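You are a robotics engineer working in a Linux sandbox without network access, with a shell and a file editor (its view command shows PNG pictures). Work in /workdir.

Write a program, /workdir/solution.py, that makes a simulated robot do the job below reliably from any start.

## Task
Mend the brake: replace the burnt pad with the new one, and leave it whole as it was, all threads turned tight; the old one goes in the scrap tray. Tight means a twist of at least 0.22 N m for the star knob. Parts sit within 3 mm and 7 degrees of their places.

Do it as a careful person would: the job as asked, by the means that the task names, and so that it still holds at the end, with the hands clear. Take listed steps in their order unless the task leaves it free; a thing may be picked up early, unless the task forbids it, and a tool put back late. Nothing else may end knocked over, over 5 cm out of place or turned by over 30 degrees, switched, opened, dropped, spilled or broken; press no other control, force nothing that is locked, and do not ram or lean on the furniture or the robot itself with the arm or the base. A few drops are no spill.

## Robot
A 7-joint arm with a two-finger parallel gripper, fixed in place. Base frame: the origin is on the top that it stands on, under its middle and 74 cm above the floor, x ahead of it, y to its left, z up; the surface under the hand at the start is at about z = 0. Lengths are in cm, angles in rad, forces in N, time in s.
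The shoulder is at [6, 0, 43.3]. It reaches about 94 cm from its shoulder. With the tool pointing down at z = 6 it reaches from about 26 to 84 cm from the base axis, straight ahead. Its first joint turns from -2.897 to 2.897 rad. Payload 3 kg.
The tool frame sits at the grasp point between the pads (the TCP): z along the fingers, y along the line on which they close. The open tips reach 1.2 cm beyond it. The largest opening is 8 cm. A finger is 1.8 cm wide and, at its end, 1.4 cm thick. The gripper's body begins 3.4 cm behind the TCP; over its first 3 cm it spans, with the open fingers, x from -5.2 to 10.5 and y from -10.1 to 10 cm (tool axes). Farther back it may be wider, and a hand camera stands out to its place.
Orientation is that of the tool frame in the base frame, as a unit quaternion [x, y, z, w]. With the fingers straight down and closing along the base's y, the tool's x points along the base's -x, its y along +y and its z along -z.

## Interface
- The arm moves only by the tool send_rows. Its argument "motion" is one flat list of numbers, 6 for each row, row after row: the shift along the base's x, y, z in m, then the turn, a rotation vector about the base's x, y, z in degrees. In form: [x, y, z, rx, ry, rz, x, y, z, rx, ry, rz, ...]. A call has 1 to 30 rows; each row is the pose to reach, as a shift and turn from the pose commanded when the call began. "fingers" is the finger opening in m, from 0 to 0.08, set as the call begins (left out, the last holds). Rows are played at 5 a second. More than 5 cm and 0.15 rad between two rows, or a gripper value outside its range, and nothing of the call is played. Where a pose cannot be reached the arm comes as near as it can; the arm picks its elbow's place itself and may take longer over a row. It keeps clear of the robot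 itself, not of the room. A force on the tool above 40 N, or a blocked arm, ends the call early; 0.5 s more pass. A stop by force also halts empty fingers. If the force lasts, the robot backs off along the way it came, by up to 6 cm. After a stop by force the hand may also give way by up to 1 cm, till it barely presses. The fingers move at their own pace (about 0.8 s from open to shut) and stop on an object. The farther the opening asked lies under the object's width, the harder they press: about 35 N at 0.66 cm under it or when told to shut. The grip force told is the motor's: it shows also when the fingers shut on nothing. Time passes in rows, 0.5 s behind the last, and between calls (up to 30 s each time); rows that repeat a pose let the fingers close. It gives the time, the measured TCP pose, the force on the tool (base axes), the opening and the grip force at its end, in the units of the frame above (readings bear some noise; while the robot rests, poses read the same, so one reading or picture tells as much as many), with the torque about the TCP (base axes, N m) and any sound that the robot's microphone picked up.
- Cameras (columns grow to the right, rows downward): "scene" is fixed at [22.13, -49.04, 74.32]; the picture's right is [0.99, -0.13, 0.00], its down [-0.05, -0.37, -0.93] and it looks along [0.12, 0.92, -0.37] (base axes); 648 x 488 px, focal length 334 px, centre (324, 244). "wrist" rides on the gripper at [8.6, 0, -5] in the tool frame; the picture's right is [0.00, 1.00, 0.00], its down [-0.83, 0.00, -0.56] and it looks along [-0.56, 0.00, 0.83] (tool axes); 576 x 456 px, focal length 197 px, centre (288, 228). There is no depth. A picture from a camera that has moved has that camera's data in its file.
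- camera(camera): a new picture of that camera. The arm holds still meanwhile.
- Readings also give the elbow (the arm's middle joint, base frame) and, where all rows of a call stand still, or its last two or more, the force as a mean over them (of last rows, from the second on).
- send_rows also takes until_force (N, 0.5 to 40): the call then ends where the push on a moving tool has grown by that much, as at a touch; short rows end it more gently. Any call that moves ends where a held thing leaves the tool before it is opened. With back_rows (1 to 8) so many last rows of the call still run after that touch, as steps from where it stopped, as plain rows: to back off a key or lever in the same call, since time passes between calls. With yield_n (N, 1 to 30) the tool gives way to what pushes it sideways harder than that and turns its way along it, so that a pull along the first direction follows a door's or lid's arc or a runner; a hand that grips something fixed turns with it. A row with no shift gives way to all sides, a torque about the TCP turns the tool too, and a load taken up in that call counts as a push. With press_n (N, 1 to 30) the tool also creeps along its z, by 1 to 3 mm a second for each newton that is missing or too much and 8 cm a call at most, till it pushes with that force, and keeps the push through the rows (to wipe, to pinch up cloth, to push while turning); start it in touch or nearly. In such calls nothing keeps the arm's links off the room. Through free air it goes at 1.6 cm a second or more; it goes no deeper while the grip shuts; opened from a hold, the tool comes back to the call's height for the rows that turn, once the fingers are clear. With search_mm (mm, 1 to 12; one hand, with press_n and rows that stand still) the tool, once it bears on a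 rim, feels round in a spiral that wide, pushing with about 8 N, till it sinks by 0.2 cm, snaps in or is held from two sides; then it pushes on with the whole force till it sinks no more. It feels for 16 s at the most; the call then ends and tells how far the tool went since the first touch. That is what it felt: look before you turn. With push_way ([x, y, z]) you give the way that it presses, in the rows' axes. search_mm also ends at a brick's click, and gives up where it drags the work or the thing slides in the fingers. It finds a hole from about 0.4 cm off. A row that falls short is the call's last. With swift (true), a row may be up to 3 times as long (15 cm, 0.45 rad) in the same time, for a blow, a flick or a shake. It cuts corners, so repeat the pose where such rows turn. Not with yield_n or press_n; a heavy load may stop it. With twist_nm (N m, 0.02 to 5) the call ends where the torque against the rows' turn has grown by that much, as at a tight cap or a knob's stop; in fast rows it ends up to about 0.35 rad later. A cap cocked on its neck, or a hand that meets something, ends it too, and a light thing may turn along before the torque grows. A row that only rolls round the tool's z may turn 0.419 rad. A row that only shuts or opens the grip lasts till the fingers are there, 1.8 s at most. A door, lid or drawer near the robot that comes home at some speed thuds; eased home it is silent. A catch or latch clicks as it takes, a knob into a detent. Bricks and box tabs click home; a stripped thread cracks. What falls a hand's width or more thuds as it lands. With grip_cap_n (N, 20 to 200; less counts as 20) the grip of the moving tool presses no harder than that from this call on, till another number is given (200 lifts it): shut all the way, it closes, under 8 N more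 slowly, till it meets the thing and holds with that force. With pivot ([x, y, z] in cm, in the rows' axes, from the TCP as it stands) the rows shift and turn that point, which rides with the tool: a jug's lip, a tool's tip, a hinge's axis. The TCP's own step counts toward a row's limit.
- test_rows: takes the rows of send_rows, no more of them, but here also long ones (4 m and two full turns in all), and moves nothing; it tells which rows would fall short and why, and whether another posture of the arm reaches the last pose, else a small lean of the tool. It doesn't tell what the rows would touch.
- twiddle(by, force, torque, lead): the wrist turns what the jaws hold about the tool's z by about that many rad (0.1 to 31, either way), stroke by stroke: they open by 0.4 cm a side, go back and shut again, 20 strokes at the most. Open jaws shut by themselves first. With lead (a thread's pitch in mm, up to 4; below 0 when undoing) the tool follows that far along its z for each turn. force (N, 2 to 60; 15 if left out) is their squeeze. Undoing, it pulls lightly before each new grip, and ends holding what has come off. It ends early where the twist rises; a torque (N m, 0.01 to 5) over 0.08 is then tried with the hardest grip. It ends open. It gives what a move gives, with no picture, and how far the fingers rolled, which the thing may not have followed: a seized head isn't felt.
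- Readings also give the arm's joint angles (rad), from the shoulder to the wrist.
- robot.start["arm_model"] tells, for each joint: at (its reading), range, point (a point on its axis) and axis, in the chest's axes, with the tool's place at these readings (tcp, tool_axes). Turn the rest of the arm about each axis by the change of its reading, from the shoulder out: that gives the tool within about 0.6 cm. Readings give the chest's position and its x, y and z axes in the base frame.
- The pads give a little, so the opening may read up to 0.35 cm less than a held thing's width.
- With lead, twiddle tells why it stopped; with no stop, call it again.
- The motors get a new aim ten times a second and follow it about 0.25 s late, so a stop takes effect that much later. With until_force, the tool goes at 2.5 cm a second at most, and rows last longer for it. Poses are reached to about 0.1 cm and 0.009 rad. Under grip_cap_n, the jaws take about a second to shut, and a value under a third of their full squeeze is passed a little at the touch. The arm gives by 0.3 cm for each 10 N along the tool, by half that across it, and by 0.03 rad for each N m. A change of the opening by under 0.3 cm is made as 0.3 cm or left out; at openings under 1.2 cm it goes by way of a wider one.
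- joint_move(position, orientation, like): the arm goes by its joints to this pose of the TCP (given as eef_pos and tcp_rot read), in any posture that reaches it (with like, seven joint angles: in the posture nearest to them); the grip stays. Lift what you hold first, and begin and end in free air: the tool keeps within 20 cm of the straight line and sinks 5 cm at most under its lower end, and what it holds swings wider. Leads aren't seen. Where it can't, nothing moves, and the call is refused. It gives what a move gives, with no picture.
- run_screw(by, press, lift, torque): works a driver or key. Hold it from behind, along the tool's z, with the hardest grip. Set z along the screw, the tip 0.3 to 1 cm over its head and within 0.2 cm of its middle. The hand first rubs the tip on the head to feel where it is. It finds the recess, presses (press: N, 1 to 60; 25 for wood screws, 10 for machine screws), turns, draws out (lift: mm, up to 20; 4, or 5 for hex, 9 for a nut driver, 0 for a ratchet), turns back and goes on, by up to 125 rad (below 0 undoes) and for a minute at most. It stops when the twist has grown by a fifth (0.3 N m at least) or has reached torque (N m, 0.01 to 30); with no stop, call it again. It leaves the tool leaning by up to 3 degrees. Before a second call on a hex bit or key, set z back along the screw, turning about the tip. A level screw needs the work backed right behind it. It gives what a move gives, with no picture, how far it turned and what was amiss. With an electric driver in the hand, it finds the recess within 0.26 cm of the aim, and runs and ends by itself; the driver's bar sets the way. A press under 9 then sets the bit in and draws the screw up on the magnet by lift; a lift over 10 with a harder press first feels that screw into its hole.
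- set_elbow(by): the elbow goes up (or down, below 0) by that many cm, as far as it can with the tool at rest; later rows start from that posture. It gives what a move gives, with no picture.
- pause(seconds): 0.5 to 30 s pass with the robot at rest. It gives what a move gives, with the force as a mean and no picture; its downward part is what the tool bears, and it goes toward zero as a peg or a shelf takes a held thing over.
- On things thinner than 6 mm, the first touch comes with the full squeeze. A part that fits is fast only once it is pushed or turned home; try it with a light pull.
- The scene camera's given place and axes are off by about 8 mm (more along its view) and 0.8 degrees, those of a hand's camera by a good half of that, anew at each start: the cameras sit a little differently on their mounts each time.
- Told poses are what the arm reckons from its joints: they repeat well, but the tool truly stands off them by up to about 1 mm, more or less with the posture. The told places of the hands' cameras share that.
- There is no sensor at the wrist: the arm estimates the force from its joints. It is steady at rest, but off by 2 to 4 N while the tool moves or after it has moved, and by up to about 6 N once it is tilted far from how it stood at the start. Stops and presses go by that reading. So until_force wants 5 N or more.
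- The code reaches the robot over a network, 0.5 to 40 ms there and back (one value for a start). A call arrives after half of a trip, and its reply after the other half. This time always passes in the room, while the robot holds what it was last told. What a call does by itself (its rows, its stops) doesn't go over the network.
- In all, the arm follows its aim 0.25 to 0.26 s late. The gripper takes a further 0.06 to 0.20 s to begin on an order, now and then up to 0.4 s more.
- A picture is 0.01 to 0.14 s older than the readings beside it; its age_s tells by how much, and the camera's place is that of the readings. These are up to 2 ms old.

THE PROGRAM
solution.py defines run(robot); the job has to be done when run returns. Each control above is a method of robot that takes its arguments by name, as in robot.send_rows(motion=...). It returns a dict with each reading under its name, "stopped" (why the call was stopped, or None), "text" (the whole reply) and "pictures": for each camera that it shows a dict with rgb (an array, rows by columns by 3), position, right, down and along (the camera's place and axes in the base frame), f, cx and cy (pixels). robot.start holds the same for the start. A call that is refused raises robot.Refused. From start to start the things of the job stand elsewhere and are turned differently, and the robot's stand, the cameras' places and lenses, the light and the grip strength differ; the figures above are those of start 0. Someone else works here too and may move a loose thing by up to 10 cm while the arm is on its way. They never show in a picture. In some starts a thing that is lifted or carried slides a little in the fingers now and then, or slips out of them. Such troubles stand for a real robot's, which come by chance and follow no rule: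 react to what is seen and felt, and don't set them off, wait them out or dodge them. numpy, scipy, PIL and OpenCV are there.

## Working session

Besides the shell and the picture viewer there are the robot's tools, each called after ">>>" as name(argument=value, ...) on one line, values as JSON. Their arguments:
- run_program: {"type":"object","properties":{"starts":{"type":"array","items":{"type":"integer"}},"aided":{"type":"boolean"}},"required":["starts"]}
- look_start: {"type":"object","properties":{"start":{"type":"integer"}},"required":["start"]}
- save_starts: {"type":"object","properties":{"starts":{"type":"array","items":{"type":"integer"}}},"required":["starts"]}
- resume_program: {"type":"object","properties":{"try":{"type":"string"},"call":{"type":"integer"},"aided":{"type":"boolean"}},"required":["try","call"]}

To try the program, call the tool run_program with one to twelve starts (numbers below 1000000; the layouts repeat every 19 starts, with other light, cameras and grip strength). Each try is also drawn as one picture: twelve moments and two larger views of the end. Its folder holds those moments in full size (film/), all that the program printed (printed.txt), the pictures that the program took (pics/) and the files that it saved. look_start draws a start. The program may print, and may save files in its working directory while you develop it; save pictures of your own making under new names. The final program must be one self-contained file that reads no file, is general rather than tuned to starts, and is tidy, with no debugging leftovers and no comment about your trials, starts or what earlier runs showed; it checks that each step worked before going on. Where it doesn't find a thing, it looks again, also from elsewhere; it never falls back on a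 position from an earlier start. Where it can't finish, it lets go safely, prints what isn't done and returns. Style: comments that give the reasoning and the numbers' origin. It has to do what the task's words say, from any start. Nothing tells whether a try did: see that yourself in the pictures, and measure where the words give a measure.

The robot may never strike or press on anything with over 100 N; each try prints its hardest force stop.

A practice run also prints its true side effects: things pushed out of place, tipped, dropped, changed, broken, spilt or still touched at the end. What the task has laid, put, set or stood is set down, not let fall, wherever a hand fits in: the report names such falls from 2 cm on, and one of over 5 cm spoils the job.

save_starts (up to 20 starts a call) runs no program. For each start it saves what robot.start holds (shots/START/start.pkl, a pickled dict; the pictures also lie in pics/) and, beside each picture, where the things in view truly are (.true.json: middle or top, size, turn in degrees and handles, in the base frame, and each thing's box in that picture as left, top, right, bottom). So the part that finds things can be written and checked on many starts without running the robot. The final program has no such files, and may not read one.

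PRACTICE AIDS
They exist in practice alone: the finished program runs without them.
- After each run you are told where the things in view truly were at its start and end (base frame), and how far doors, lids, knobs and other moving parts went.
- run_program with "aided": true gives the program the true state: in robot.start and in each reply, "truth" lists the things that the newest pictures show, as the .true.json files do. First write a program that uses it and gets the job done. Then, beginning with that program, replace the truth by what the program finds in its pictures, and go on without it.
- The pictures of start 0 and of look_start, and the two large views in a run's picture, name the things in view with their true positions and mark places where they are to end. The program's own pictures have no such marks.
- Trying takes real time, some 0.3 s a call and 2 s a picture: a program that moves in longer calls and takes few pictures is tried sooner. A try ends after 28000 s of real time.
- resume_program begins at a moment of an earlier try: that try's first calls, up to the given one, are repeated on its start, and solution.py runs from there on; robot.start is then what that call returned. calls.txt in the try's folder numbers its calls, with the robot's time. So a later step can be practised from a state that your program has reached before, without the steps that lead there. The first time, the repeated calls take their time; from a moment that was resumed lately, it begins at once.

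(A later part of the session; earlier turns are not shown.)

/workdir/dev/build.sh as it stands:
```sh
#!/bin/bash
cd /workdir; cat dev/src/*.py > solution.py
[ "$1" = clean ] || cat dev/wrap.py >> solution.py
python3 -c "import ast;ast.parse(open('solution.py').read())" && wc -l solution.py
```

```bash
cd /workdir; sed -n 1,440p dev/src/5_job.py
```

```text
# ---------------------------------------------------------------------------------------------
# The job
# ---------------------------------------------------------------------------------------------

# The spindle stands 9.7 cm over the pad, and the hand's body begins 3.4 cm behind the grasp point.
# At this pitch the spindle passes in front of the body while the hand's back still clears the bench.
SLANT = 48 * DEG
LEVEL_CAMERA = 34 * DEG     # at this pitch the camera looks straight down
BUILD_ORDER = [NEW_PAD, HUB, RING, SPRING, KNOB]
THREAD_PITCH = 1.5          # mm
THREAD_START = 12.3         # the knob's underside once it has dropped over the spindle's tip
TIGHT = 0.38                # N m: well over the 0.22 asked for, and under the 0.55 where jaws slip
TRAY_OPENING = 6.3          # just enough to free the pad between the tray's walls
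STANDS = 8 * DEG            # a part tilted by less than this stands upright


def grip_stance(shape, pose, yaw, pitch):
    """The stance that takes the part across its axis, with the fingers' lowest corner on it."""
    drop = 0.9 * abs(np.sin(pitch)) + 1.2 * np.cos(pitch)
    ahead = (0.9 * np.cos(pitch) - 1.2 * abs(np.sin(pitch))) * np.clip(pitch / SLANT, -1, 1)
    if tilt_of(pose) < STANDS:
        point = pose[:3, 3] + (shape.grip + drop) * UP
    else:
        _, low, high = max(shape.slabs, key=lambda slab: slab[0].max())
        point = apply(pose, (low + high) / 2 * UP)
        point[2] = max(point[2], apply(pose, shape.points)[:, 2].min() + 0.15 + drop)
    return np.r_[point - ahead * heading(yaw), yaw, pitch]


def grip_yaws(shape, pose, liked):
    """The yaws at which the jaws meet the part squarely."""
    if np.sin(tilt_of(pose)) > np.sin(STANDS):
        return np.arctan2(pose[1, 2], pose[0, 2]) + np.array([0, np.pi])
    if shape is KNOB:
        return yaw_of(pose) + np.arange(6) * KNOB.period
    return liked + np.arange(24) * 15 * DEG


@dataclass
class Hold:
    """A part in the jaws, and its pose in the tool frame."""
    shape: Shape
    pose: np.ndarray

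    @property
    def level_pitch(self):
        """The hand's pitch at which the part stands upright."""
        return np.arctan2(self.pose[0, 2], -self.pose[2, 2])

    def stance(self, xy, z, yaw, pitch):
        """The stance that has the middle of the part's underside over xy, its lowest point at z."""
        part = hand_poses([0, 0, 0, yaw, pitch]) @ self.pose
        return np.r_[xy[:2] - part[:2, 3], z - apply(part, self.shape.points)[:, 2].min(), yaw, pitch]

    def lowest(self, hand):
        return apply(hand @ self.pose, self.shape.points)[:, 2].min()


class Job:
    def __init__(self, robot):
        self.arm, self.bench = Arm(robot), Bench()
        self.hold = None        # what is in the jaws
        self.lost = {}          # shape -> where it was last, for parts that have to be searched for
        self.work_yaw = None    # the hand's yaw at the spindle
        self.sound = 0          # how many parts of the stack, from below, are known to be right
        self.scrapped = False
        self.chosen, self.failed = [], []   # the stances of this step, and of steps that went wrong

    # ----- choosing and reaching stances -----

    def risk(self, stances, opening, skip=None, hold=None):
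        """The cost of each stance for the hand, and for the part in it."""
        poses = hand_poses(stances)
        points = np.vstack([HAND_BODY, finger_points(opening)]
                           + ([apply(hold.pose, hold.shape.points[::3])] if hold else []))
        points = np.float32(points @ poses[:, :3, :3].swapaxes(1, 2) + poses[:, None, :3, 3])
        lowest = points[:, :len(HAND_BODY), 2].min(1)
        return self.bench.risk(points, skip) + shortfall(lowest, 0.7) + BARRED * (lowest < 0.3)

    def strain(self, stances):
        """The cost of each stance for the arm: joints near their stops, the wrist near things."""
        margin, balls = self.arm.postures(stances)
        return (4 * shortfall(margin, 0.6) + BARRED * (margin < 0.03)
                + self.bench.risk(balls, thickness=WRIST_RADIUS))

    def rank(self, options, dislike, opening, skip=None, hold=None):
        """The cost of each option, which is a short list of stances to be taken in turn."""
        options = np.array(options)
        cost = dislike + sum(self.risk(s, opening, skip, hold) for s in options.swapaxes(0, 1))
        best = np.argsort(cost)[:300]
        total = np.full(len(cost), BARRED)
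        total[best] = cost[best] + np.max([self.strain(s) for s in options[best].swapaxes(0, 1)], 0)
        return total

    def choose(self, options, dislike, opening, skip=None, hold=None):
        """The cheapest option that the arm confirms it can follow; what has failed before costs extra."""
        ends = np.array(options)[:, -1]
        for stance in self.failed:
            alike = (np.linalg.norm((ends - stance)[:, :3], axis=1) < 3) & (abs(wrap(ends - stance)[:, 3]) < 0.3)
            dislike = dislike + 0.7 * alike
        cost = self.rank(options, dislike, opening, skip, hold)
        self.arm.lift_elbow()
        for k in np.argsort(cost)[:15]:
            legs = [between(a, b) for a, b in zip(options[k], options[k][1:])]
            if cost[k] < BARRED and self.route(options[k][0], legs) is not None:
                self.chosen.append(ends[k])
                return k
        raise Trouble("there is no clear stance within reach")

    def best_way(self, goal, ramps):
        """The way to the goal that is clear, low and short.

        A carried part is best kept low and over free bench: should it slip, it can be taken again.
        It gets 1.5 cm more room beneath it, in case it has slid down in the jaws.
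        """
        start, hold = self.arm.stance, self.hold
        least, best = max(start[2], goal[2]), (np.inf,)
        for bulge in (0, -6, 6, -12):
            across = np.vstack([start, between(start, goal, 2.0, False, bulge)])
            if bulge and not 28 < gap(across[len(across) // 2], SHOULDER) < 66:
                continue
            detour = 0.03 * abs(bulge)
            if hold:
                detour += 0.5 * np.minimum(self.bench.crowding(hold.shape, across), 4).mean()
            for z in np.arange(least, max(least, 36.0) + 0.1, 2.0):
                cost = detour + (0.1 if hold else 0.03) * z
                if cost < best[0]:
                    rows = (way(start, goal, z, bulge, ramps) if ramps else
                            np.array([at_height(row, z - (1.5 if hold else 0)) for row in across]))
                    cost += self.risk(rows, self.arm.opening, hold=hold).max()
                if cost < best[0]:
                    cost += self.bench.risk(self.arm.postures(rows)[1], thickness=WRIST_RADIUS).max()
                    best = min(best, (cost, z, bulge))
        return None if ramps and best[0] >= BARRED else way(start, goal, *best[1:], ramps)

    def route(self, goal, onward=()):
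        """Rows to the goal, or None. Close to its own body the arm cannot go straight up, but by a ramp."""
        for ramps in (False, True):
            path = self.best_way(goal, ramps)
            if path is not None and self.arm.can_follow(np.vstack([path, *onward])):
                return path
        return None

    def travel(self, goal):
        path = self.route(goal)
        if path is None:
            raise Trouble("there is no clear way")
        self.arm.follow(path)

    def look_from(self, point, yaw, pitch):
        """A picture with the camera at about this point, and the hand's yaw as near as may be."""
        turns = np.arange(-165, 181, 15) * DEG
        camera = [(hand_poses([0, 0, 0, yaw + t, pitch]) @ self.arm.mount)[:3, 3] for t in turns]
        options = [[np.r_[point - offset, yaw + t, pitch]] for t, offset in zip(turns, camera)]
        self.travel(options[self.choose(options, abs(turns), self.arm.opening, hold=self.hold)][0])
        return self.arm.look()

    def overviews(self, points, height):
        """Pictures from above those of the points that the camera can be brought over."""
        for point in points:
            angle, radius = bearing(np.asarray(point)), np.clip(gap(point, SHOULDER), 34, 64)
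            eye = np.r_[SHOULDER, height] + radius * heading(angle)
            try:
                yield self.look_from(eye, angle + 75 * DEG, LEVEL_CAMERA)
            except Trouble:
                continue

    # ----- finding things -----

    def find_brake(self):
        """Look outward from high up, first ahead of the hand, then to both sides."""
        self.arm.try_rows(at_height(self.arm.stance, max(self.arm.stance[2], 36)))
        first = np.clip(bearing(self.arm.stance), -80 * DEG, 80 * DEG)  # farther back is the mast
        for angle in np.clip(first + np.array([0, 50, -50, 100, -100, 150, -150]) * DEG, -2.4, 2.4):
            if self.arm.face(angle):
                quality, pose = self.arm.look().scan(PLATE)
                if quality > 0.15:      # the brake scores 0.25 and more, its drawings under 0.1
                    return pose
        raise Trouble("the brake was not found")

    def survey(self):
        """Calibrate the camera, place the brake, the tray and the new pad, and map the bench."""
        rough = self.find_brake()[:3, 3]
        views = []
        # Views that differ in yaw, pitch and height tell the camera's six errors apart. All keep
        # the hand above the leaflet, whose place is not known yet.
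        for spin, pitch, height in ((-90, 30, 49), (0, 0, 37), (90, 30, 49), (165, 0, 37), (60, 45, 42)):
            yaw = bearing(rough) + spin * DEG
            eye = rough + height * UP - (0 if pitch else 8) * heading(yaw)
            views.append(self.look_from(eye, yaw, pitch * DEG))
        self.arm.mount_error, agreeing = calibrate(views)
        quality, plate = max((view.scan(PLATE) for view in views), key=lambda find: find[0])
        if agreeing < 40 or quality < 0.25:
            raise Trouble("the views of the brake do not agree")
        self.bench.plate = fit(views, PLATE, plate, RESTING)[0]
        self.bench.tray = self.look_for(TRAY, views)
        self.bench.loose[NEW_PAD] = self.look_for(NEW_PAD, views)
        self.bench.map(views)

    def around(self, point, distance):
        return [point + distance * heading(bearing(point) + k * 90 * DEG) for k in (1, 3, 2, 0)]

    def look_for(self, shape, views):
        """The pose of the tray or the new pad. Views from round the brake are added till it shows."""
        brake = self.bench.plate[:3, 3]
        more = self.overviews(self.around(brake, 25), 48)
        while True:
            if shape is TRAY:   # it scores 0.25 when half hidden; nothing else passes 0.1
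                finds = [find for find in (view.scan(TRAY) for view in views) if find[0] > 0.2]
            else:
                self.bench.map(views)
                finds = self.sightings(shape, views, brake)
            if finds:
                return max(finds, key=lambda find: find[0])[1]
            view = next(more, None)
            if view is None:
                raise Trouble(f"the {shape.name} was not found")
            views.append(view)

    def sightings(self, shape, views, near):
        """Where the views show the part on the bench, apart from other things; the likeliest first."""
        others = [pose[:3, 3] for other, pose in self.bench.loose.items() if other is not shape]
        others.append(self.bench.plate[:3, 3])
        finds = [(quality - 0.004 * gap(pose[:3, 3], near), pose)
                 for view in views for quality, pose in view.find(shape, self.bench.floor)
                 if quality > 0.2 and self.bench.room_at(pose[:3, 3]) > -shape.radius - 1
                 and all(gap(apply(pose, shape.middle), other) > 2.2 for other in others)]
        return sorted(finds, key=lambda find: -find[0])

    def inspect(self, shape, point):
        """Settle a part's pose from two close views: one alone cannot tell how it lies."""
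        for height in (20, 27):
            try:
                views = [self.look_from(np.r_[point[:2], height], self.arm.stance[3], LEVEL_CAMERA)]
                break
            except Trouble:
                views = []
        views = views or list(self.overviews([point], 32))
        if not views:
            return False
        middle = self.arm.stance
        options = [[middle + np.r_[7 * heading(middle[3] + side * 90 * DEG), 0, 0]] for side in (1, -1, 0)]
        self.travel(options[self.choose(options, np.array([0, 0, 1.0]), self.arm.opening)][0])
        views.append(self.arm.look())
        best, most = None, 0.55
        for _, guess in self.sightings(shape, views, point):
            if gap(guess[:3, 3], point) < 6:
                # A pose that rests flat is believed unless a leaning one fits clearly better.
                for freedom, doubt in ((RESTING, 0.0), (LEANING, 0.1)):
                    pose, support = fit(views, shape, guess, freedom)
                    if support - doubt > most and apply(pose, shape.points)[:, 2].min() > -0.2:
                        best, most = pose, support - doubt
        if best is not None:
            self.bench.loose[shape] = best
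        return best is not None

    def search(self, shape):
        """Find a part that fell or was moved: on the bench near its last place, then farther off."""
        last = self.lost[shape]
        self.arm.set_jaws(8)
        farther = [point for distance in (14, 28) for point in self.around(last, distance)
                   if self.bench.inland_at(point) > 10]
        tried = []
        for view in self.overviews([last] + farther, 40):
            for _, pose in self.sightings(shape, [view], last):
                if all(gap(pose[:3, 3], other) > 4 for other in tried):
                    tried.append(pose[:3, 3])
                    if self.inspect(shape, pose[:3, 3]):
                        del self.lost[shape]
                        return
        raise Trouble(f"the {shape.name} was not found")

    def retrieve(self, shape):
        """Get a lost part back. One that fell over the spindle has most likely slid down it."""
        stack, level = self.bench.stack, [part.seat for part in BUILD_ORDER].index(shape.seat)
        if gap(self.lost[shape], self.bench.plate[:3, 3]) < 2.5 and level == len(stack):
            stack.append(shape)
            try:
                self.take_off(shape)
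                return
            except Trouble:
                if shape not in self.lost:      # it was there, and the trouble came later
                    raise
                stack.remove(shape)
                self.recover()
        self.search(shape)

    def watch(self, view, but=None):
        """Follow parts that someone has moved, so that the hand keeps clear of them."""
        for shape, pose in list(self.bench.loose.items()):
            if shape is not but and view.covers(shape, pose) and view.fill(shape, pose) < 0.4:
                for _, new in self.sightings(shape, [view], pose[:3, 3])[:1]:
                    if gap(new[:3, 3], pose[:3, 3]) < 12:
                        self.bench.loose[shape] = new

    def refit_plate(self, view):
        """Place the brake as seen from the present posture, which cancels the arm's own errors."""
        pose, support = fit([view], PLATE, self.bench.plate, RESTING * 0.2, reaches=(5, 3, 2))
        if support < 0.4 or gap(pose[:3, 3], self.bench.plate[:3, 3]) > 0.6:
            raise Trouble("the brake's plate does not show clearly")
        self.bench.plate = pose

    def refit_hold(self, view):
        """Measure how the part sits in the jaws now. True if it showed clearly.

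        It may have slid down farther than a fit reaches, so lower guesses are tried too. Seen from
        above they differ little, and are believed only if they match clearly better.
        """
        shape, hand, finds = self.hold.shape, self.arm.pose, []
        for slid in np.arange(0, shape.height - shape.grip, 0.6):
            guess = upright((0, 0), -slid, 0) @ hand @ self.hold.pose
            pose, support = fit([view], shape, guess, IN_HAND, self.arm.stance[3], (16, 8, 4, 2))
            finds.append((support * view.fill(shape, pose) * (0.8 if slid else 1), support, pose))
        _, support, pose = max(finds, key=lambda find: find[0])
        if support > 0.5:
            self.hold.pose = np.linalg.inv(hand) @ pose
        return support > 0.5

    # ----- taking and setting down -----

    def close_on(self, shape, pose):
        self.arm.set_jaws(0)
        if self.arm.empty or (tilt_of(pose) < STANDS and abs(self.arm.opening - shape.width) > 0.6):
            self.arm.set_jaws(2 * shape.radius + 2)
            raise Trouble(f"the jaws missed the {shape.name}")
        self.hold = Hold(shape, np.linalg.inv(self.arm.pose) @ pose)
        self.hold.pose[1, 3] -= apply(self.hold.pose, shape.middle)[1]      # the jaws centre it
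        self.lost.pop(shape, None)

    def let_go(self, by=1.5):
        """Open the jaws, lift the hand off the part, and return where the part was left."""
        shape, pose, self.hold = self.hold.shape, self.arm.pose @ self.hold.pose, None
        if shape not in self.bench.stack:
            self.bench.loose[shape] = upright(pose[:2, 3], self.bench.floor(pose[:3, 3]), yaw_of(pose))
        self.arm.set_jaws(self.arm.opening + by)
        self.arm.go(raised(self.arm.stance, 5), 1.5)
        return pose

    def lower(self, stance, beyond=0.5, slow=0.5, force=Arm.TOUCH):
        """Lower the hand to the stance, or that far `beyond` it, till it lands; returns how early it did.

        Only the last stretch, where the landing is due, is `slow`. Before it, `force` is put up with.
        """
        if self.arm.stance[2] < stance[2] + slow + 0.1 or self.arm.feel(raised(stance, slow), 0.4, force):
            end = raised(stance, -beyond)
            if self.arm.feel(end, 0.12) and self.arm.stance[2] > end[2] + 0.15:
                self.arm.feel(end, 0.12)    # over such short rows the arm sometimes stays behind
        return self.arm.stance[2] - stance[2]

    def grip_options(self, shape, pitches):
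        """Ways to take a loose part, as (hover, grip), and how much each is disliked."""
        pose = self.bench.loose[shape]
        grips = np.array([grip_stance(shape, pose, yaw, pitch)
                          for pitch in pitches for yaw in grip_yaws(shape, pose, self.work_yaw)])
        change = grips[:, 3] - self.work_yaw
        dislike = 0.3 * np.sqrt(abs(wrap(change)))
        if shape is NEW_PAD:    # its square hole should meet the drive with the hand near the work yaw
            dislike += abs(wrap(change - yaw_of(pose) + yaw_of(self.bench.plate), shape.period))
        return np.stack([raised(grips, 5), grips], 1), dislike

    def pick(self, shape, options, dislike):
        """Take a loose part, looking at it from just above and again before the jaws close."""
        opening = min(2 * shape.radius + 2, 8)
        hover, grip = options[self.choose(options, dislike, opening, shape)]
        self.arm.set_jaws(opening)
        self.travel(hover)
        view = self.arm.look()
        self.watch(view, shape)
        pose = self.confirm(shape, view, 1.0)
        yaw = min(grip_yaws(shape, pose, grip[3]), key=lambda yaw: abs(wrap(yaw - grip[3])))
        grip = grip_stance(shape, pose, yaw, grip[4])
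        if self.risk(grip[None], opening, shape)[0] >= BARRED or abs(wrap(yaw - hover[3])) > 15 * DEG:
            raise Trouble(f"the {shape.name} needs another grip")
        self.arm.go(raised(grip, min(shape.height + 1, 4)))
        if self.lower(grip, beyond=0) > 0.3:
            self.lose(shape)
            raise Trouble(f"the hand met something on its way to the {shape.name}")
        self.confirm(shape, self.arm.look(), 0.4, 0.2)     # in the hand's shadow, fewer edges show
        try:
            self.close_on(shape, pose)
        except Trouble:
            self.lose(shape)
            raise
        del self.bench.loose[shape]
        self.arm.go(raised(self.arm.stance, 5), 1.5)

    def confirm(self, shape, view, leeway, least=0.45):
        """Refit a loose part where it is believed to be; if it is not there, it counts as lost."""
        believed = self.bench.loose[shape]
        pose, support = fit([view], shape, believed, RESTING)
        if shape.period:
            pose, support = fit([view], shape, view.spin(shape, pose), RESTING, reaches=(5, 3, 2))
        if view.fill(shape, pose) > 0.9:    # its colour fills the outline: fewer edges will do
            least = min(least, 0.25)
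        if support < least or gap(pose[:3, 3], believed[:3, 3]) > leeway:
            self.lose(shape)
            raise Trouble(f"the {shape.name} is not where it was")
        self.bench.loose[shape] = pose
        return pose

    def lose(self, shape):
        self.lost[shape] = self.bench.loose.pop(shape)[:3, 3]

    def parking(self):
        """A stance that stands the held part on bare bench near the brake, as upright as may be."""
        hold, brake = self.hold, self.bench.plate[:3, 3]
        spots = np.array([brake + radius * heading(angle) for radius in np.arange(14, 36, 3)
                          for angle in np.arange(0, 2 * np.pi, 3 / radius)])
        reach = np.hypot(*(spots[:, :2] - SHOULDER).T)
        cost = (2 * self.bench.crowding(hold.shape, spots) + ((reach - 50) / 16) ** 2
                + 0.025 * sum(np.hypot(*(spots - end)[:, :2].T) for end in (brake, self.arm.pose[:3, 3])))
        level = hold.level_pitch
        toppled = not -25 * DEG < level < SLANT + 4 * DEG
        pitches = np.array([-35, -28, -20, 45, 52, 58]) * DEG if toppled else [level]
        pitches = sorted(pitches, key=lambda pitch: abs(wrap(pitch - level)))[:3]
        options, dislike = [], []
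        for k in np.argsort(cost)[:20 if toppled else 60]:
            for change in np.arange(-150, 181, 30) * DEG:
                for pitch in pitches:
                    stance = hold.stance(spots[k], 0, self.arm.stance[3] + change, pitch)
                    options.append([raised(stance, 5), stance])
                    dislike.append(cost[k] + 0.6 * np.sqrt(abs(change)) + 8 * abs(wrap(pitch - level)))
        return options[self.choose(options, np.array(dislike), self.arm.opening + 1.5, hold=hold)][1]

    def park(self):
        """Stand the held part on the bench."""
        shape = self.hold.shape
        for _ in range(3):
            stance = self.parking()
            self.travel(raised(stance, 6))
            view = self.arm.look()
            self.watch(view)
            if self.risk(stance[None], self.arm.opening + 1.5, hold=self.hold)[0] < BARRED:
                break
        doubt = 0.5 if self.refit_hold(view) else 1.5
        stance = raised(stance, -self.hold.lowest(hand_poses(stance)))
        if self.lower(stance, slow=doubt) > doubt:
            self.bench.block(stance)
            raise Trouble(f"the {shape.name} landed on something")
```

```bash
cd /workdir; sed -n 441,860p dev/src/5_job.py
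```

```text
        if tilt_of(self.let_go()) > 2 * STANDS:
            self.lose(shape)    # it settles by itself, and has to be looked at anew
        else:
            self.confirm(shape, self.arm.look(), 1.0)

    def fetch(self, shape, pitch):
        """Take a loose part, upright, at this pitch. True if that was done.

        A part that has toppled, or lies where that grip has no room, is instead moved to a better
        place, turned toward upright as far as the hand can turn it.
        """
        pose = self.bench.loose[shape]
        if tilt_of(pose) < STANDS:
            options, dislike = self.grip_options(shape, [pitch])
            cramped = self.rank(options, dislike, min(2 * shape.radius + 2, 8), shape).min()
            if cramped < 6:
                self.pick(shape, options, dislike)
                return True
            options, dislike = self.grip_options(shape, np.array([0, -20, 25, 48]) * DEG)
        else:
            options, dislike = self.grip_options(shape, np.array([-28, -20, -10, 0, 15, 30, 40, 50]) * DEG)
            for k, (_, grip) in enumerate(options):
                level = Hold(shape, np.linalg.inv(hand_poses(grip)) @ pose).level_pitch
                left = 0 if -25 * DEG < level < 52 * DEG else abs(wrap(level - np.array([-25, 52]) * DEG)).min()
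                dislike[k] += 8 * left
        self.pick(shape, options, dislike)
        self.park()
        return False

    # ----- work at the spindle -----

    def beside_spindle(self, stance, shift):
        return stance + np.r_[shift * heading(stance[3]), 0, 0]

    def choose_work_yaw(self):
        """One yaw for all slanted grips: parts that are carried without turning keep their own."""
        yaws = bearing(self.bench.plate[:3, 3]) + np.arange(-120, 200, 10) * DEG
        grips = [grip_stance(OLD_PAD, self.bench.seat(OLD_PAD), yaw, SLANT) for yaw in yaws]
        options = [[self.beside_spindle(at_height(grip, 18), 11), at_height(grip, 18), grip] for grip in grips]
        cost = self.rank(options, 0.2 * abs(twist(np.array(grips)) - 60 * DEG), 8, OLD_PAD)
        self.work_yaw = yaws[np.argmin(cost)]

    def knob_on_spindle(self, views):
        """The knob's pose, from a view down the spindle and one from the side; it may be screwed on or not."""
        finds = []
        for z in (KNOB.seat, THREAD_START):
            pose = upright(self.bench.plate[:2, 3], z, 0)
            for _ in range(2):
                pose, support = fit(views, KNOB, views[0].spin(KNOB, pose), ON_SPINDLE)
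            finds.append((support, pose))
        support, pose = max(finds, key=lambda find: find[0])
        if support < 0.5:
            raise Trouble("the knob does not show on the spindle")
        return upright(self.bench.plate[:2, 3], pose[2, 3], yaw_of(pose))

    def gives_to_pull(self):
        """Grip and pull lightly. True if the thing came along; otherwise the hand goes back."""
        self.arm.set_jaws(0)
        stance = self.arm.stance
        if self.arm.feel(raised(stance, 1.0), 0.12, force=10):
            return True
        self.arm.go(stance, 0.3)
        return False

    def unscrew(self):
        """Turn the knob off its thread and lift it."""
        seat, yaw = self.bench.seat(KNOB), bearing(self.bench.plate[:3, 3]) + MID_TWIST
        self.arm.set_jaws(KNOB.width + 2)
        views = [self.look_from(seat[:3, 3] + 13 * UP, yaw, 0)]
        self.refit_plate(views[0])
        views.append(self.look_from(seat[:3, 3] + 11 * UP - 8.6 * heading(yaw), yaw, 0))
        pose = self.knob_on_spindle(views)
        yaw = min(grip_yaws(KNOB, pose, yaw), key=lambda other: abs(wrap(other - yaw)))
        grip = grip_stance(KNOB, pose, yaw, 0)
        self.arm.go(raised(grip, 3))
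        if not self.arm.feel(grip, 0.4):
            raise Trouble("the hand met the knob")
        # At the thread's end the knob stops turning, and a light pull takes it off.
        left = (THREAD_START - pose[2, 3]) * 10 / THREAD_PITCH * 2 * np.pi
        for _ in range(8):      # six turns free it, and a call makes about two
            if left < 10 and self.gives_to_pull():
                break
            left -= abs(self.arm.twiddle(by=-20, force=25, lead=-THREAD_PITCH))
            if "come off" in self.arm.stopped:
                break
            if self.arm.stopped:
                left = 0
        else:
            raise Trouble("the knob does not come off")
        self.bench.stack.remove(KNOB)
        self.lost.pop(KNOB, None)
        self.hold = Hold(KNOB, np.linalg.inv(self.arm.pose)
                         @ upright(self.arm.stance, self.arm.stance[2] - 1.2 - KNOB.grip, self.arm.stance[3]))
        self.arm.set_jaws(0)
        self.arm.go(raised(self.arm.stance, 2.5), 0.6)
        self.arm.unwind()
        self.hold.pose = np.linalg.inv(self.arm.pose) @ self.arm.look().spin(KNOB, self.arm.pose @ self.hold.pose)

    def slide_off(self, shape):
        """Lift the top part up and off the spindle."""
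        opening = min(shape.width + 2.2, 8)
        yaws = self.work_yaw + np.arange(24) * 15 * DEG
        grips = np.array([grip_stance(shape, self.bench.seat(shape), yaw, SLANT) for yaw in yaws])
        options = [[at_height(grip, 16), grip] for grip in grips]
        hover, grip = options[self.choose(options, np.sqrt(abs(wrap(yaws - self.work_yaw))), opening, shape)]
        self.arm.set_jaws(8)
        self.travel(hover)
        view = self.arm.look()
        self.refit_plate(view)
        self.watch(view)
        self.arm.set_jaws(opening)
        grip = grip_stance(shape, self.bench.seat(shape), grip[3], SLANT)
        self.arm.go(at_height(grip, 15))
        if self.lower(grip, beyond=0) > 0.3:
            raise Trouble(f"the hand met something on its way to the {shape.name}")
        self.close_on(shape, self.bench.seat(shape))
        self.bench.stack.remove(shape)
        self.lift_clear()

    def lift_clear(self):
        """Raise the held part straight up till it is clear of the spindle's tip; if it sticks, leave it."""
        start, shape = self.arm.stance, self.hold.shape
        rise = SPINDLE_TOP + 1.2 - self.hold.lowest(self.arm.pose)
        stages = ((min(rise, 0.8), 0.12), (rise, 0.4))
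        if rise > 0 and not all(self.arm.feel(raised(start, by), step, force=20) for by, step in stages):
            self.bench.stack.append(shape)
            self.let_go()
            raise Trouble(f"the {shape.name} sticks on the spindle")

    def take_off(self, shape):
        if shape is KNOB:
            self.unscrew()
        else:
            self.slide_off(shape)
        self.park()

    def over_spindle(self, z, yaw):
        """The stance that has the held part upright on the spindle's axis, its underside at z."""
        level = self.hold.level_pitch
        usual = 0 if self.hold.shape is KNOB else SLANT
        if abs(level - usual) > 7 * DEG:
            raise Trouble(f"the {self.hold.shape.name} has tilted in the jaws")
        # A tilt of up to 2.5 degrees is within the measurement's error, and within the parts' play.
        return self.hold.stance(self.bench.plate[:3, 3], z, yaw, level if abs(level - usual) > 2.5 * DEG else usual)

    def squared(self, yaw):
        """The hand's yaw next to this one at which a held pad's square hole lines up with the drive."""
        if self.hold.shape is not NEW_PAD:
            return yaw
        pad = hand_poses([0, 0, 0, yaw, SLANT]) @ self.hold.pose
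        return yaw + wrap(yaw_of(self.bench.plate) - yaw_of(pad), NEW_PAD.period)

    def thread(self):
        """Bring the held part down the spindle: the knob to its thread, the others to their seats."""
        shape = self.hold.shape
        seat = THREAD_START if shape is KNOB else shape.seat
        liked = bearing(self.bench.plate[:3, 3]) + MID_TWIST if shape is KNOB else self.work_yaw
        # The pad fits four ways; the knob must leave the last joint room for its first turn.
        turns = {NEW_PAD: range(0, 360, 90), KNOB: range(-60, 121, 15)}.get(shape, range(0, 360, 15))
        yaws = np.array([self.squared(liked + degrees * DEG) for degrees in turns])
        # Held off to the side, the part shows against bare bench, and the whole plate shows beyond it.
        options = [[self.beside_spindle(self.over_spindle(SPINDLE_TOP + 1.5, yaw), 11),
                    self.over_spindle(SPINDLE_TOP + 1.5, yaw), self.over_spindle(seat, yaw)] for yaw in yaws]
        self.bench.stack.append(shape)
        try:
            cost = 0.5 * np.sqrt(abs(wrap(yaws - liked))) + self.bench.brink(shape, np.array(options)[:, 0])
            aside = options[self.choose(options, cost, shape.width + 1.5, shape)][0]
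        finally:
            self.bench.stack.remove(shape)
        # The square hole has 5 degrees of play either way, and is measured to about 3.
        for wiggle in np.array([0, 3, -3, 0]) * DEG:
            self.travel(aside)
            view = self.arm.look()
            self.refit_plate(view)
            if not self.refit_hold(view):
                raise Trouble(f"the {shape.name} does not show clearly in the hand")
            self.arm.go(self.over_spindle(SPINDLE_TOP + 1.2, self.squared(aside[3])), 2.0)
            if self.slide_down(seat, self.squared(aside[3]) + wiggle):
                if shape is not KNOB or self.start_thread():
                    return
            self.lift_clear()
        self.sound = max(0, self.sound - 1)     # the part beneath may be what is in its way
        raise Trouble(f"the {shape.name} does not go down the spindle")

    def slide_down(self, seat, yaw):
        """Lower the held part over the spindle's tip, feeling round where it catches. True if it got down."""
        goal = self.over_spindle(seat, yaw)
        tip = raised(goal, SPINDLE_TOP - seat)
        # What could hold it up is 0.4 cm (the tip, for the knob) or 0.6 cm (the drive) above its seat.
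        tolerance = 0.17 if self.hold.shape is KNOB else 0.3
        # Each of these slow stages takes out the tracking error that the one before has left.
        heights = (0.7, 0.3) if self.hold.shape is KNOB else (0.7, 0.3, -0.7)
        entered = all(self.arm.feel(raised(tip, height), 0.12) for height in heights)
        for _ in range(4):
            # On the spindle a part may rub a little.
            if entered and self.lower(goal, slow=1.3, force=15) < tolerance:
                return True
            caught = self.arm.stance[2]
            self.arm.feel_round()
            if gap(self.arm.stance, tip) > 0.7:     # more than aim and play allow: it is beside the spindle
                break
            if self.arm.stance[2] < goal[2] + tolerance:
                return True
            if self.arm.stance[2] > caught - 0.15:
                break
            goal[:2], entered = self.arm.stance[:2], True
        return False

    def start_thread(self):
        """Press the knob on and give it a quarter turn. True if the thread then holds it.

        Only then may the jaws open: a knob that merely sits on the spindle's tip would topple.
        The thread takes within about 30 degrees.
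        """
        self.arm.roll(-100 * DEG, press_n=8, push_way=[0, 0, -1])
        return not self.gives_to_pull()

    def check_seat(self, shape, pose):
        """Look at the part just put on. From the side, as from above the spring merges with the ring."""
        self.arm.go(at_height(self.arm.stance, 16))
        self.travel(self.beside_spindle(self.arm.stance, 11))
        view, seat = self.arm.look(), upright(self.bench.plate[:2, 3], shape.seat, yaw_of(pose))
        pose, support = fit([view], shape, seat, ON_SPINDLE, reaches=(5, 3, 2))
        _log('   seat',shape.name,'sup %.2f fill %.2f'%(support,view.fill(shape,pose)),pose[:3,3]-seat[:3,3])
        if support < 0.2 or view.fill(shape, pose) < 0.4:
            self.bench.stack.remove(shape)
            self.lost[shape] = seat[:3, 3]
            raise Trouble(f"the {shape.name} does not show on its seat")

    def put_on(self, shape):
        if not self.fetch(shape, 0 if shape is KNOB else SLANT):
            return
        self.thread()
        self.bench.stack.append(shape)
        if shape is KNOB:
            self.hold = None
            self.tighten()
        else:
            self.check_seat(shape, self.let_go())
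        self.sound += 1

    def draw_tight(self):
        """Turn the knob on in steps of 2 degrees till its twist is measured. True if it was.

        The twist grows by about 0.025 N m a degree. Single readings scatter by 0.15 N m while the
        jaws grip, so several are averaged, against the reading after the same step with open jaws.
        """
        self.arm.nudge(2)
        idle = self.arm.nudge(-2)
        self.arm.set_jaws(0)
        twists = []
        for _ in range(15):
            twists.append(self.arm.nudge(-2) - idle)
            if len(twists) >= 4 and np.mean(twists[-4:]) > TIGHT:
                return True
        return np.mean(twists[-8:]) > 0.3       # weak jaws slip a little short of the aim

    def tighten(self):
        """Screw the knob down till it resists, then draw it tight."""
        for _ in range(6):      # six turns bring it down, and a call makes two and a half
            self.arm.twiddle(by=20, force=20, lead=THREAD_PITCH, torque=TIGHT)
            if self.arm.empty:
                self.bench.stack.remove(KNOB)
                self.lost[KNOB] = self.bench.plate[:3, 3]
                raise Trouble("the jaws lost the knob")
            if self.arm.stopped and self.draw_tight():
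                break
        else:
            raise Trouble("the knob does not come tight")
        self.arm.set_jaws(KNOB.width + 2)
        self.arm.go(raised(self.arm.stance, 4), 1.5)
        self.arm.unwind()
        # On a whole stack with every part seated, the knob ends at the height where it began.
        side = self.arm.look()
        above = self.look_from(self.bench.seat(KNOB)[:3, 3] + 13 * UP, self.arm.stance[3], 0)
        if abs(self.knob_on_spindle([above, side])[2, 3] - KNOB.seat) > 0.3:
            raise Trouble("the knob is not down on the spring")

    # ----- the scrap tray -----

    def tray_options(self, hold, short):
        """Ways to bring a held pad this far short of the tray's floor, as (hover, let go)."""
        tray = self.bench.tray
        spots = apply(tray, [[x, y, 0] for x in np.linspace(-3, 3, 11) for y in np.linspace(-1.5, 1.5, 5)])
        stances = np.array([hold.stance((0, 0), TRAY_FLOOR + short, yaw_of(tray) + yaw, hold.level_pitch)
                            for yaw in np.arange(0, 360, 10) * DEG])
        stances = (stances[:, None] + np.pad(spots, ((0, 0), (0, 2)))).reshape(-1, 5)
        return np.stack([raised(stances, 9), stances], 1)

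    def tray_plan(self, holds):
        """The best of these holds for the tray, and how far short of its floor the pad is let go.

        That is zero wherever the hand fits in; it does not where the tray is under the robot's stand.
        """
        for short in (0.0, 0.8, 1.5):
            costs = [self.rank(self.tray_options(hold, short), 0.0, TRAY_OPENING, hold=hold).min() for hold in holds]
            if min(costs) < 7:
                break
        return holds[int(np.argmin(costs))], short

    def scrap(self):
        """Lay the burnt pad in the tray, taking it from the bench at the pitch that suits the tray.

        At the spindle's slant the hand would land on the tray's rim before the pad is down.
        """
        if self.bench.in_tray(OLD_PAD):
            self.scrapped = True
            return
        grips = [grip_stance(OLD_PAD, np.eye(4), 0, pitch * DEG) for pitch in (-20, 20, 30, 40)]
        best, _ = self.tray_plan([Hold(OLD_PAD, np.linalg.inv(hand_poses(grip))) for grip in grips])
        if not self.fetch(OLD_PAD, best.level_pitch):
            return
        for _ in range(3):
            _, short = self.tray_plan([self.hold])
            options = self.tray_options(self.hold, short)
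            hover, stance = options[self.choose(options, 0.0, TRAY_OPENING, hold=self.hold)]
            self.travel(hover)
            view = self.arm.look()
            self.refit_hold(view)
            believed = self.bench.tray
            self.bench.tray, support = fit([view], TRAY, believed, RESTING)
            if support < 0.4:
                self.bench.tray = believed
                self.bench.tray = self.look_for(TRAY, list(self.overviews([believed[:3, 3]], 40)))
            elif gap(self.bench.tray[:3, 3], believed[:3, 3]) < 0.5:
                break
        else:
            raise Trouble("the scrap tray does not show clearly")
        spot = apply(self.bench.tray @ np.linalg.inv(believed), (hand_poses(stance) @ self.hold.pose)[:3, 3])
        stance = self.hold.stance(spot, TRAY_FLOOR + short, stance[3], stance[4])
        self.arm.go(raised(stance, 4))
        if self.lower(stance) > 0.4:
            raise Trouble("the burnt pad does not reach the tray's floor")
        self.let_go(TRAY_OPENING - self.arm.opening)
        self.confirm(OLD_PAD, self.arm.look(), 1.5, 0.25)
        self.scrapped = self.bench.in_tray(OLD_PAD)

    # ----- the whole job -----

    def step(self):
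        """Do the next thing that is not done yet."""
        stack, self.chosen = self.bench.stack, []
        if self.work_yaw is None:
            self.survey()
            self.choose_work_yaw()
        elif self.hold:
            self.park()
        elif self.lost:
            self.retrieve(next(iter(self.lost)))
        elif len(stack) > self.sound:
            self.take_off(stack[-1])
        elif not self.scrapped:
            self.scrap()
        else:
            self.put_on(BUILD_ORDER[len(stack)])

    def recover(self, again=False):
        """After a trouble: note what has left the jaws, and get the hand up into free air.

        If troubles come `again` and again, the arm's posture may be to blame, and it is reset.
        """
        self.arm.read(self.arm.robot.pause(seconds=1.5))
        if self.hold and self.arm.empty:
            self.lost[self.hold.shape], self.hold = (self.arm.pose @ self.hold.pose)[:3, 3], None
        else:
            self.failed += self.chosen
        at_spindle = self.bench.plate is not None and gap(self.arm.stance, self.bench.plate[:3, 3]) < 3
        if not self.hold:
            self.arm.set_jaws(8 if self.arm.empty else self.arm.opening + 1)
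        elif at_spindle:
            self.lift_clear()
        free = 16 if gap(self.arm.stance, SHOULDER) > 28 else 10    # less headroom close to the body
        if not self.arm.try_rows(at_height(self.arm.stance, max(self.arm.stance[2], free))) or again:
            self.arm.untangle()
        elif at_spindle and abs(self.arm.stance[4]) < 0.1:          # at the knob, perhaps wound up
            self.arm.unwind()

    def withdraw(self):
        """Set down whatever is still in the jaws, and leave the hand well above the work."""
        if self.hold:
            stance = self.parking()
            self.travel(raised(stance, 6))
            self.lower(stance, slow=3.0)
            self.let_go()
        self.arm.go(at_height(self.arm.stance, max(self.arm.stance[2], 25)))

    def undone(self):
        if OLD_PAD in self.bench.stack:
            return ["the burnt pad is still on the brake"]
        return (["the burnt pad is not in the scrap tray"] * (not self.scrapped)
                + [f"the {part.name} is not fitted" for part in BUILD_ORDER[self.sound:]])


def run(robot):
    job = Job(robot)

    def attempt(action):
        try:
            action()
            return True
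        except (Trouble, robot.Refused, ValueError) as trouble:     # ValueError: nothing to fit
            print("Setback:", trouble)
            return False

    failures = 0            # in a row
    for _ in range(120):    # an untroubled job takes twelve steps
        if not job.undone() or failures == 5:
            break
        failures = 0 if attempt(job.step) else failures + 1
        if failures:
            attempt(lambda: job.recover(again=failures == 3))
    attempt(job.withdraw)
    print("Not done: " + "; ".join(job.undone()) if job.undone() else "The brake is mended.")
```

```bash
cd /workdir; dev/build.sh; cat dev/lg.sh; cat dev/ed.py; cat dev/hz.py; cat dev/slips.py; cat dev/t.py
```

```text
1796 solution.py
#!/bin/bash
# short log
grep -v ' pic$' $1/log.txt | grep -v -e refit_plate -e ' pause ' -e set_elbow | awk '!/send_rows/ || /stopped/' | sed 's/stopped in row/r/; s/the force on the tool changed by as much as was.*/TOUCH/; s/; the commanded pose.*//' | cut -c1-${2:-150}
S='/workdir/dev/src/1_shapes.py'; Vi='/workdir/dev/src/2_vision.py'; A='/workdir/dev/src/3_arm.py'; B='/workdir/dev/src/4_bench.py'; J='/workdir/dev/src/5_job.py'; W='/workdir/dev/wrap.py'
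def sub(f,a,b):
    s=open(f).read(); assert s.count(a)==1,(f,a,s.count(a)); open(f,'w').write(s.replace(a,b))
def block(f,a,b,new):
    s=open(f).read(); i=s.index(a); j=s.index(b,i+1); open(f,'w').write(s[:i]+new+s[j:])
import re,glob,sys
for d in sorted(sum([glob.glob('runs/'+a+'_*') for a in sys.argv[1:]],[])):
    L=open(d+'/log.txt').read().split('\n'); cur='';what='';o=[]
    for l in L:
        if l and not l.startswith(' '):
            if l.startswith(('pick','slide_off')): what=l.split()[-1][:3]
            if l.startswith('unscrew'): what='kno'
            cur=l.split()[0]
        m=re.search(r'choose.*via z(\d+)',l)
        if m and cur in('park','thread') and int(m.group(1))>20: o.append('%s-%s:%s'%(what,cur[0],m.group(1)))
    print(d[5:],int(d.split('start')[1])%19,' '.join(o))
import re,glob,numpy as np
for f in sorted(glob.glob('runs/*/log.txt')):
    L=open(f).read().split('\n')
    for i,l in enumerate(L):
        if 'send_rows' in l and 'held thing left' in l:
            p=np.array(eval(re.search(r'\[[^\]]*\]',l).group(0)))
            name=None;q=None;prev=''
            for m in L[:i][::-1]:
                if m and not m.startswith(' '): prev=m;break
            for m in L[i:i+70]:
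                if m.startswith(('search','retrieve')) and not name: name=m
                if m.startswith('   inspect') and 'TRUE' in m:
                    q=m.split('TRUE')[1];break
                if m.startswith(('slide_off','unscrew')): q='spindle';break
            d=''
            if q and q!='spindle':
                t=np.array(eval(re.search(r'\[[^\]]*\]',q).group(0))); d='%.1f'%np.hypot(*(t-p)[:2])
            print(f.split('/')[1],prev[:12],'|',name,p,'->',q,'d',d)
import sys,glob,json,pickle,time,os
sys.path.insert(0,'/workdir/dev')
exec(''.join(open(f).read() for f in sorted(glob.glob('/workdir/dev/src/*.py'))))
from cam import load
np.set_printoptions(precision=2,suppress=True,linewidth=160)
_s=pickle.load(open('/workdir/shots/0/start.pkl','rb'))
MOUNT=np.linalg.inv(frame(_s['eef_pos'],Rotation.from_quat(_s['tcp_rot']).as_matrix()))@camera_pose(_s['pictures']['wrist'])
def V(f,opening=8,err=np.zeros(6)):
    c=load(f); v=View(c,camera_pose(c)@np.linalg.inv(MOUNT),opening,err); v.hand=camera_pose(c)@np.linalg.inv(MOUNT); v.file=f; return v
def truth(s):
    T={}
    for n in ('wrist','scene'):
        for t in json.load(open(f'/workdir/shots/{s}/pics/000_{n}.true.json'))['things']:
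            if 'centre' in t:T[t['name']]=t
    return T
def draw(v,items,scale=2,crop=None):
    im=v.rgb[:,:,::-1].astype('u1').copy(); im=(255*(im/255.)**0.7).astype('u1')
    e=cv2.morphologyEx(np.uint8(v.clear),cv2.MORPH_GRADIENT,np.ones((2,2)))>0; im[e]=(255,0,255)
    im=cv2.resize(im,None,fx=scale,fy=scale,interpolation=cv2.INTER_CUBIC)
    for sh,po in items:
        P,n=v._outline(sh,po)
        for u in v.project(apply(po,P)): cv2.circle(im,tuple(np.int32(((u+.5)*scale-.5)*16)),14,(0,255,0),-1,shift=4)
    if crop: im=im[int(crop[1]*scale):int(crop[3]*scale),int(crop[0]*scale):int(crop[2]*scale)]
    return np.ascontiguousarray(im)
def grid(L,cols,out):
    while len(L)%cols: L.append(L[0]*0)
    cv2.imwrite(out,np.vstack([np.hstack(L[i:i+cols]) for i in range(0,len(L),cols)]))
import re
def runpics(d):
    log=open(d+'/log.txt').read()
    ns=[int(x) for x in re.findall(r'#(\d+) pic',log)]; fs=sorted(glob.glob(d+'/pics/*wrist.png'),key=lambda f:int(os.path.basename(f).split('_')[0]))[1:]
    m=re.search(r'survey \[([^\]]*)\]',log); err=np.array(m.group(1).split(),float)/[1,1,1,57,57,57] if m else np.zeros(6)
    return dict(zip(ns,fs)),err
SH={s.name:s for s in (KNOB,SPRING,RING,HUB,OLD_PAD,NEW_PAD,PLATE,TRAY)}
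def fits(d,by=None,shape=None):
    P,_=runpics(d)
    for f in pickle.load(open(d+'/fits.pkl','rb')):
        if (by is None or f['by'] in by) and (shape is None or f['shape'] in shape):
            f['V']=lambda f=f:[V(P[n],o,e) for n,o,e in f['views']]; f['sh']=SH[f['shape']]; f['n']=f['views'][-1][0]; yield f
def crop(v,sh,po,half=50,scale=5,mask=False):
    c=v.project(apply(po,sh.middle)); c=np.int32(np.clip(c,half,[576-half,456-half]))
    box=(c[0]-half,c[1]-half,c[0]+half,c[1]+half); a=draw(v,[(sh,po)],scale,box)
    if not mask: return a
    r=v.rgb; v.rgb=np.dstack([v.colours[sh.colour]*200.]*3); b=draw(v,[(sh,po)],scale,box); v.rgb=r; return np.vstack([a,b])
```

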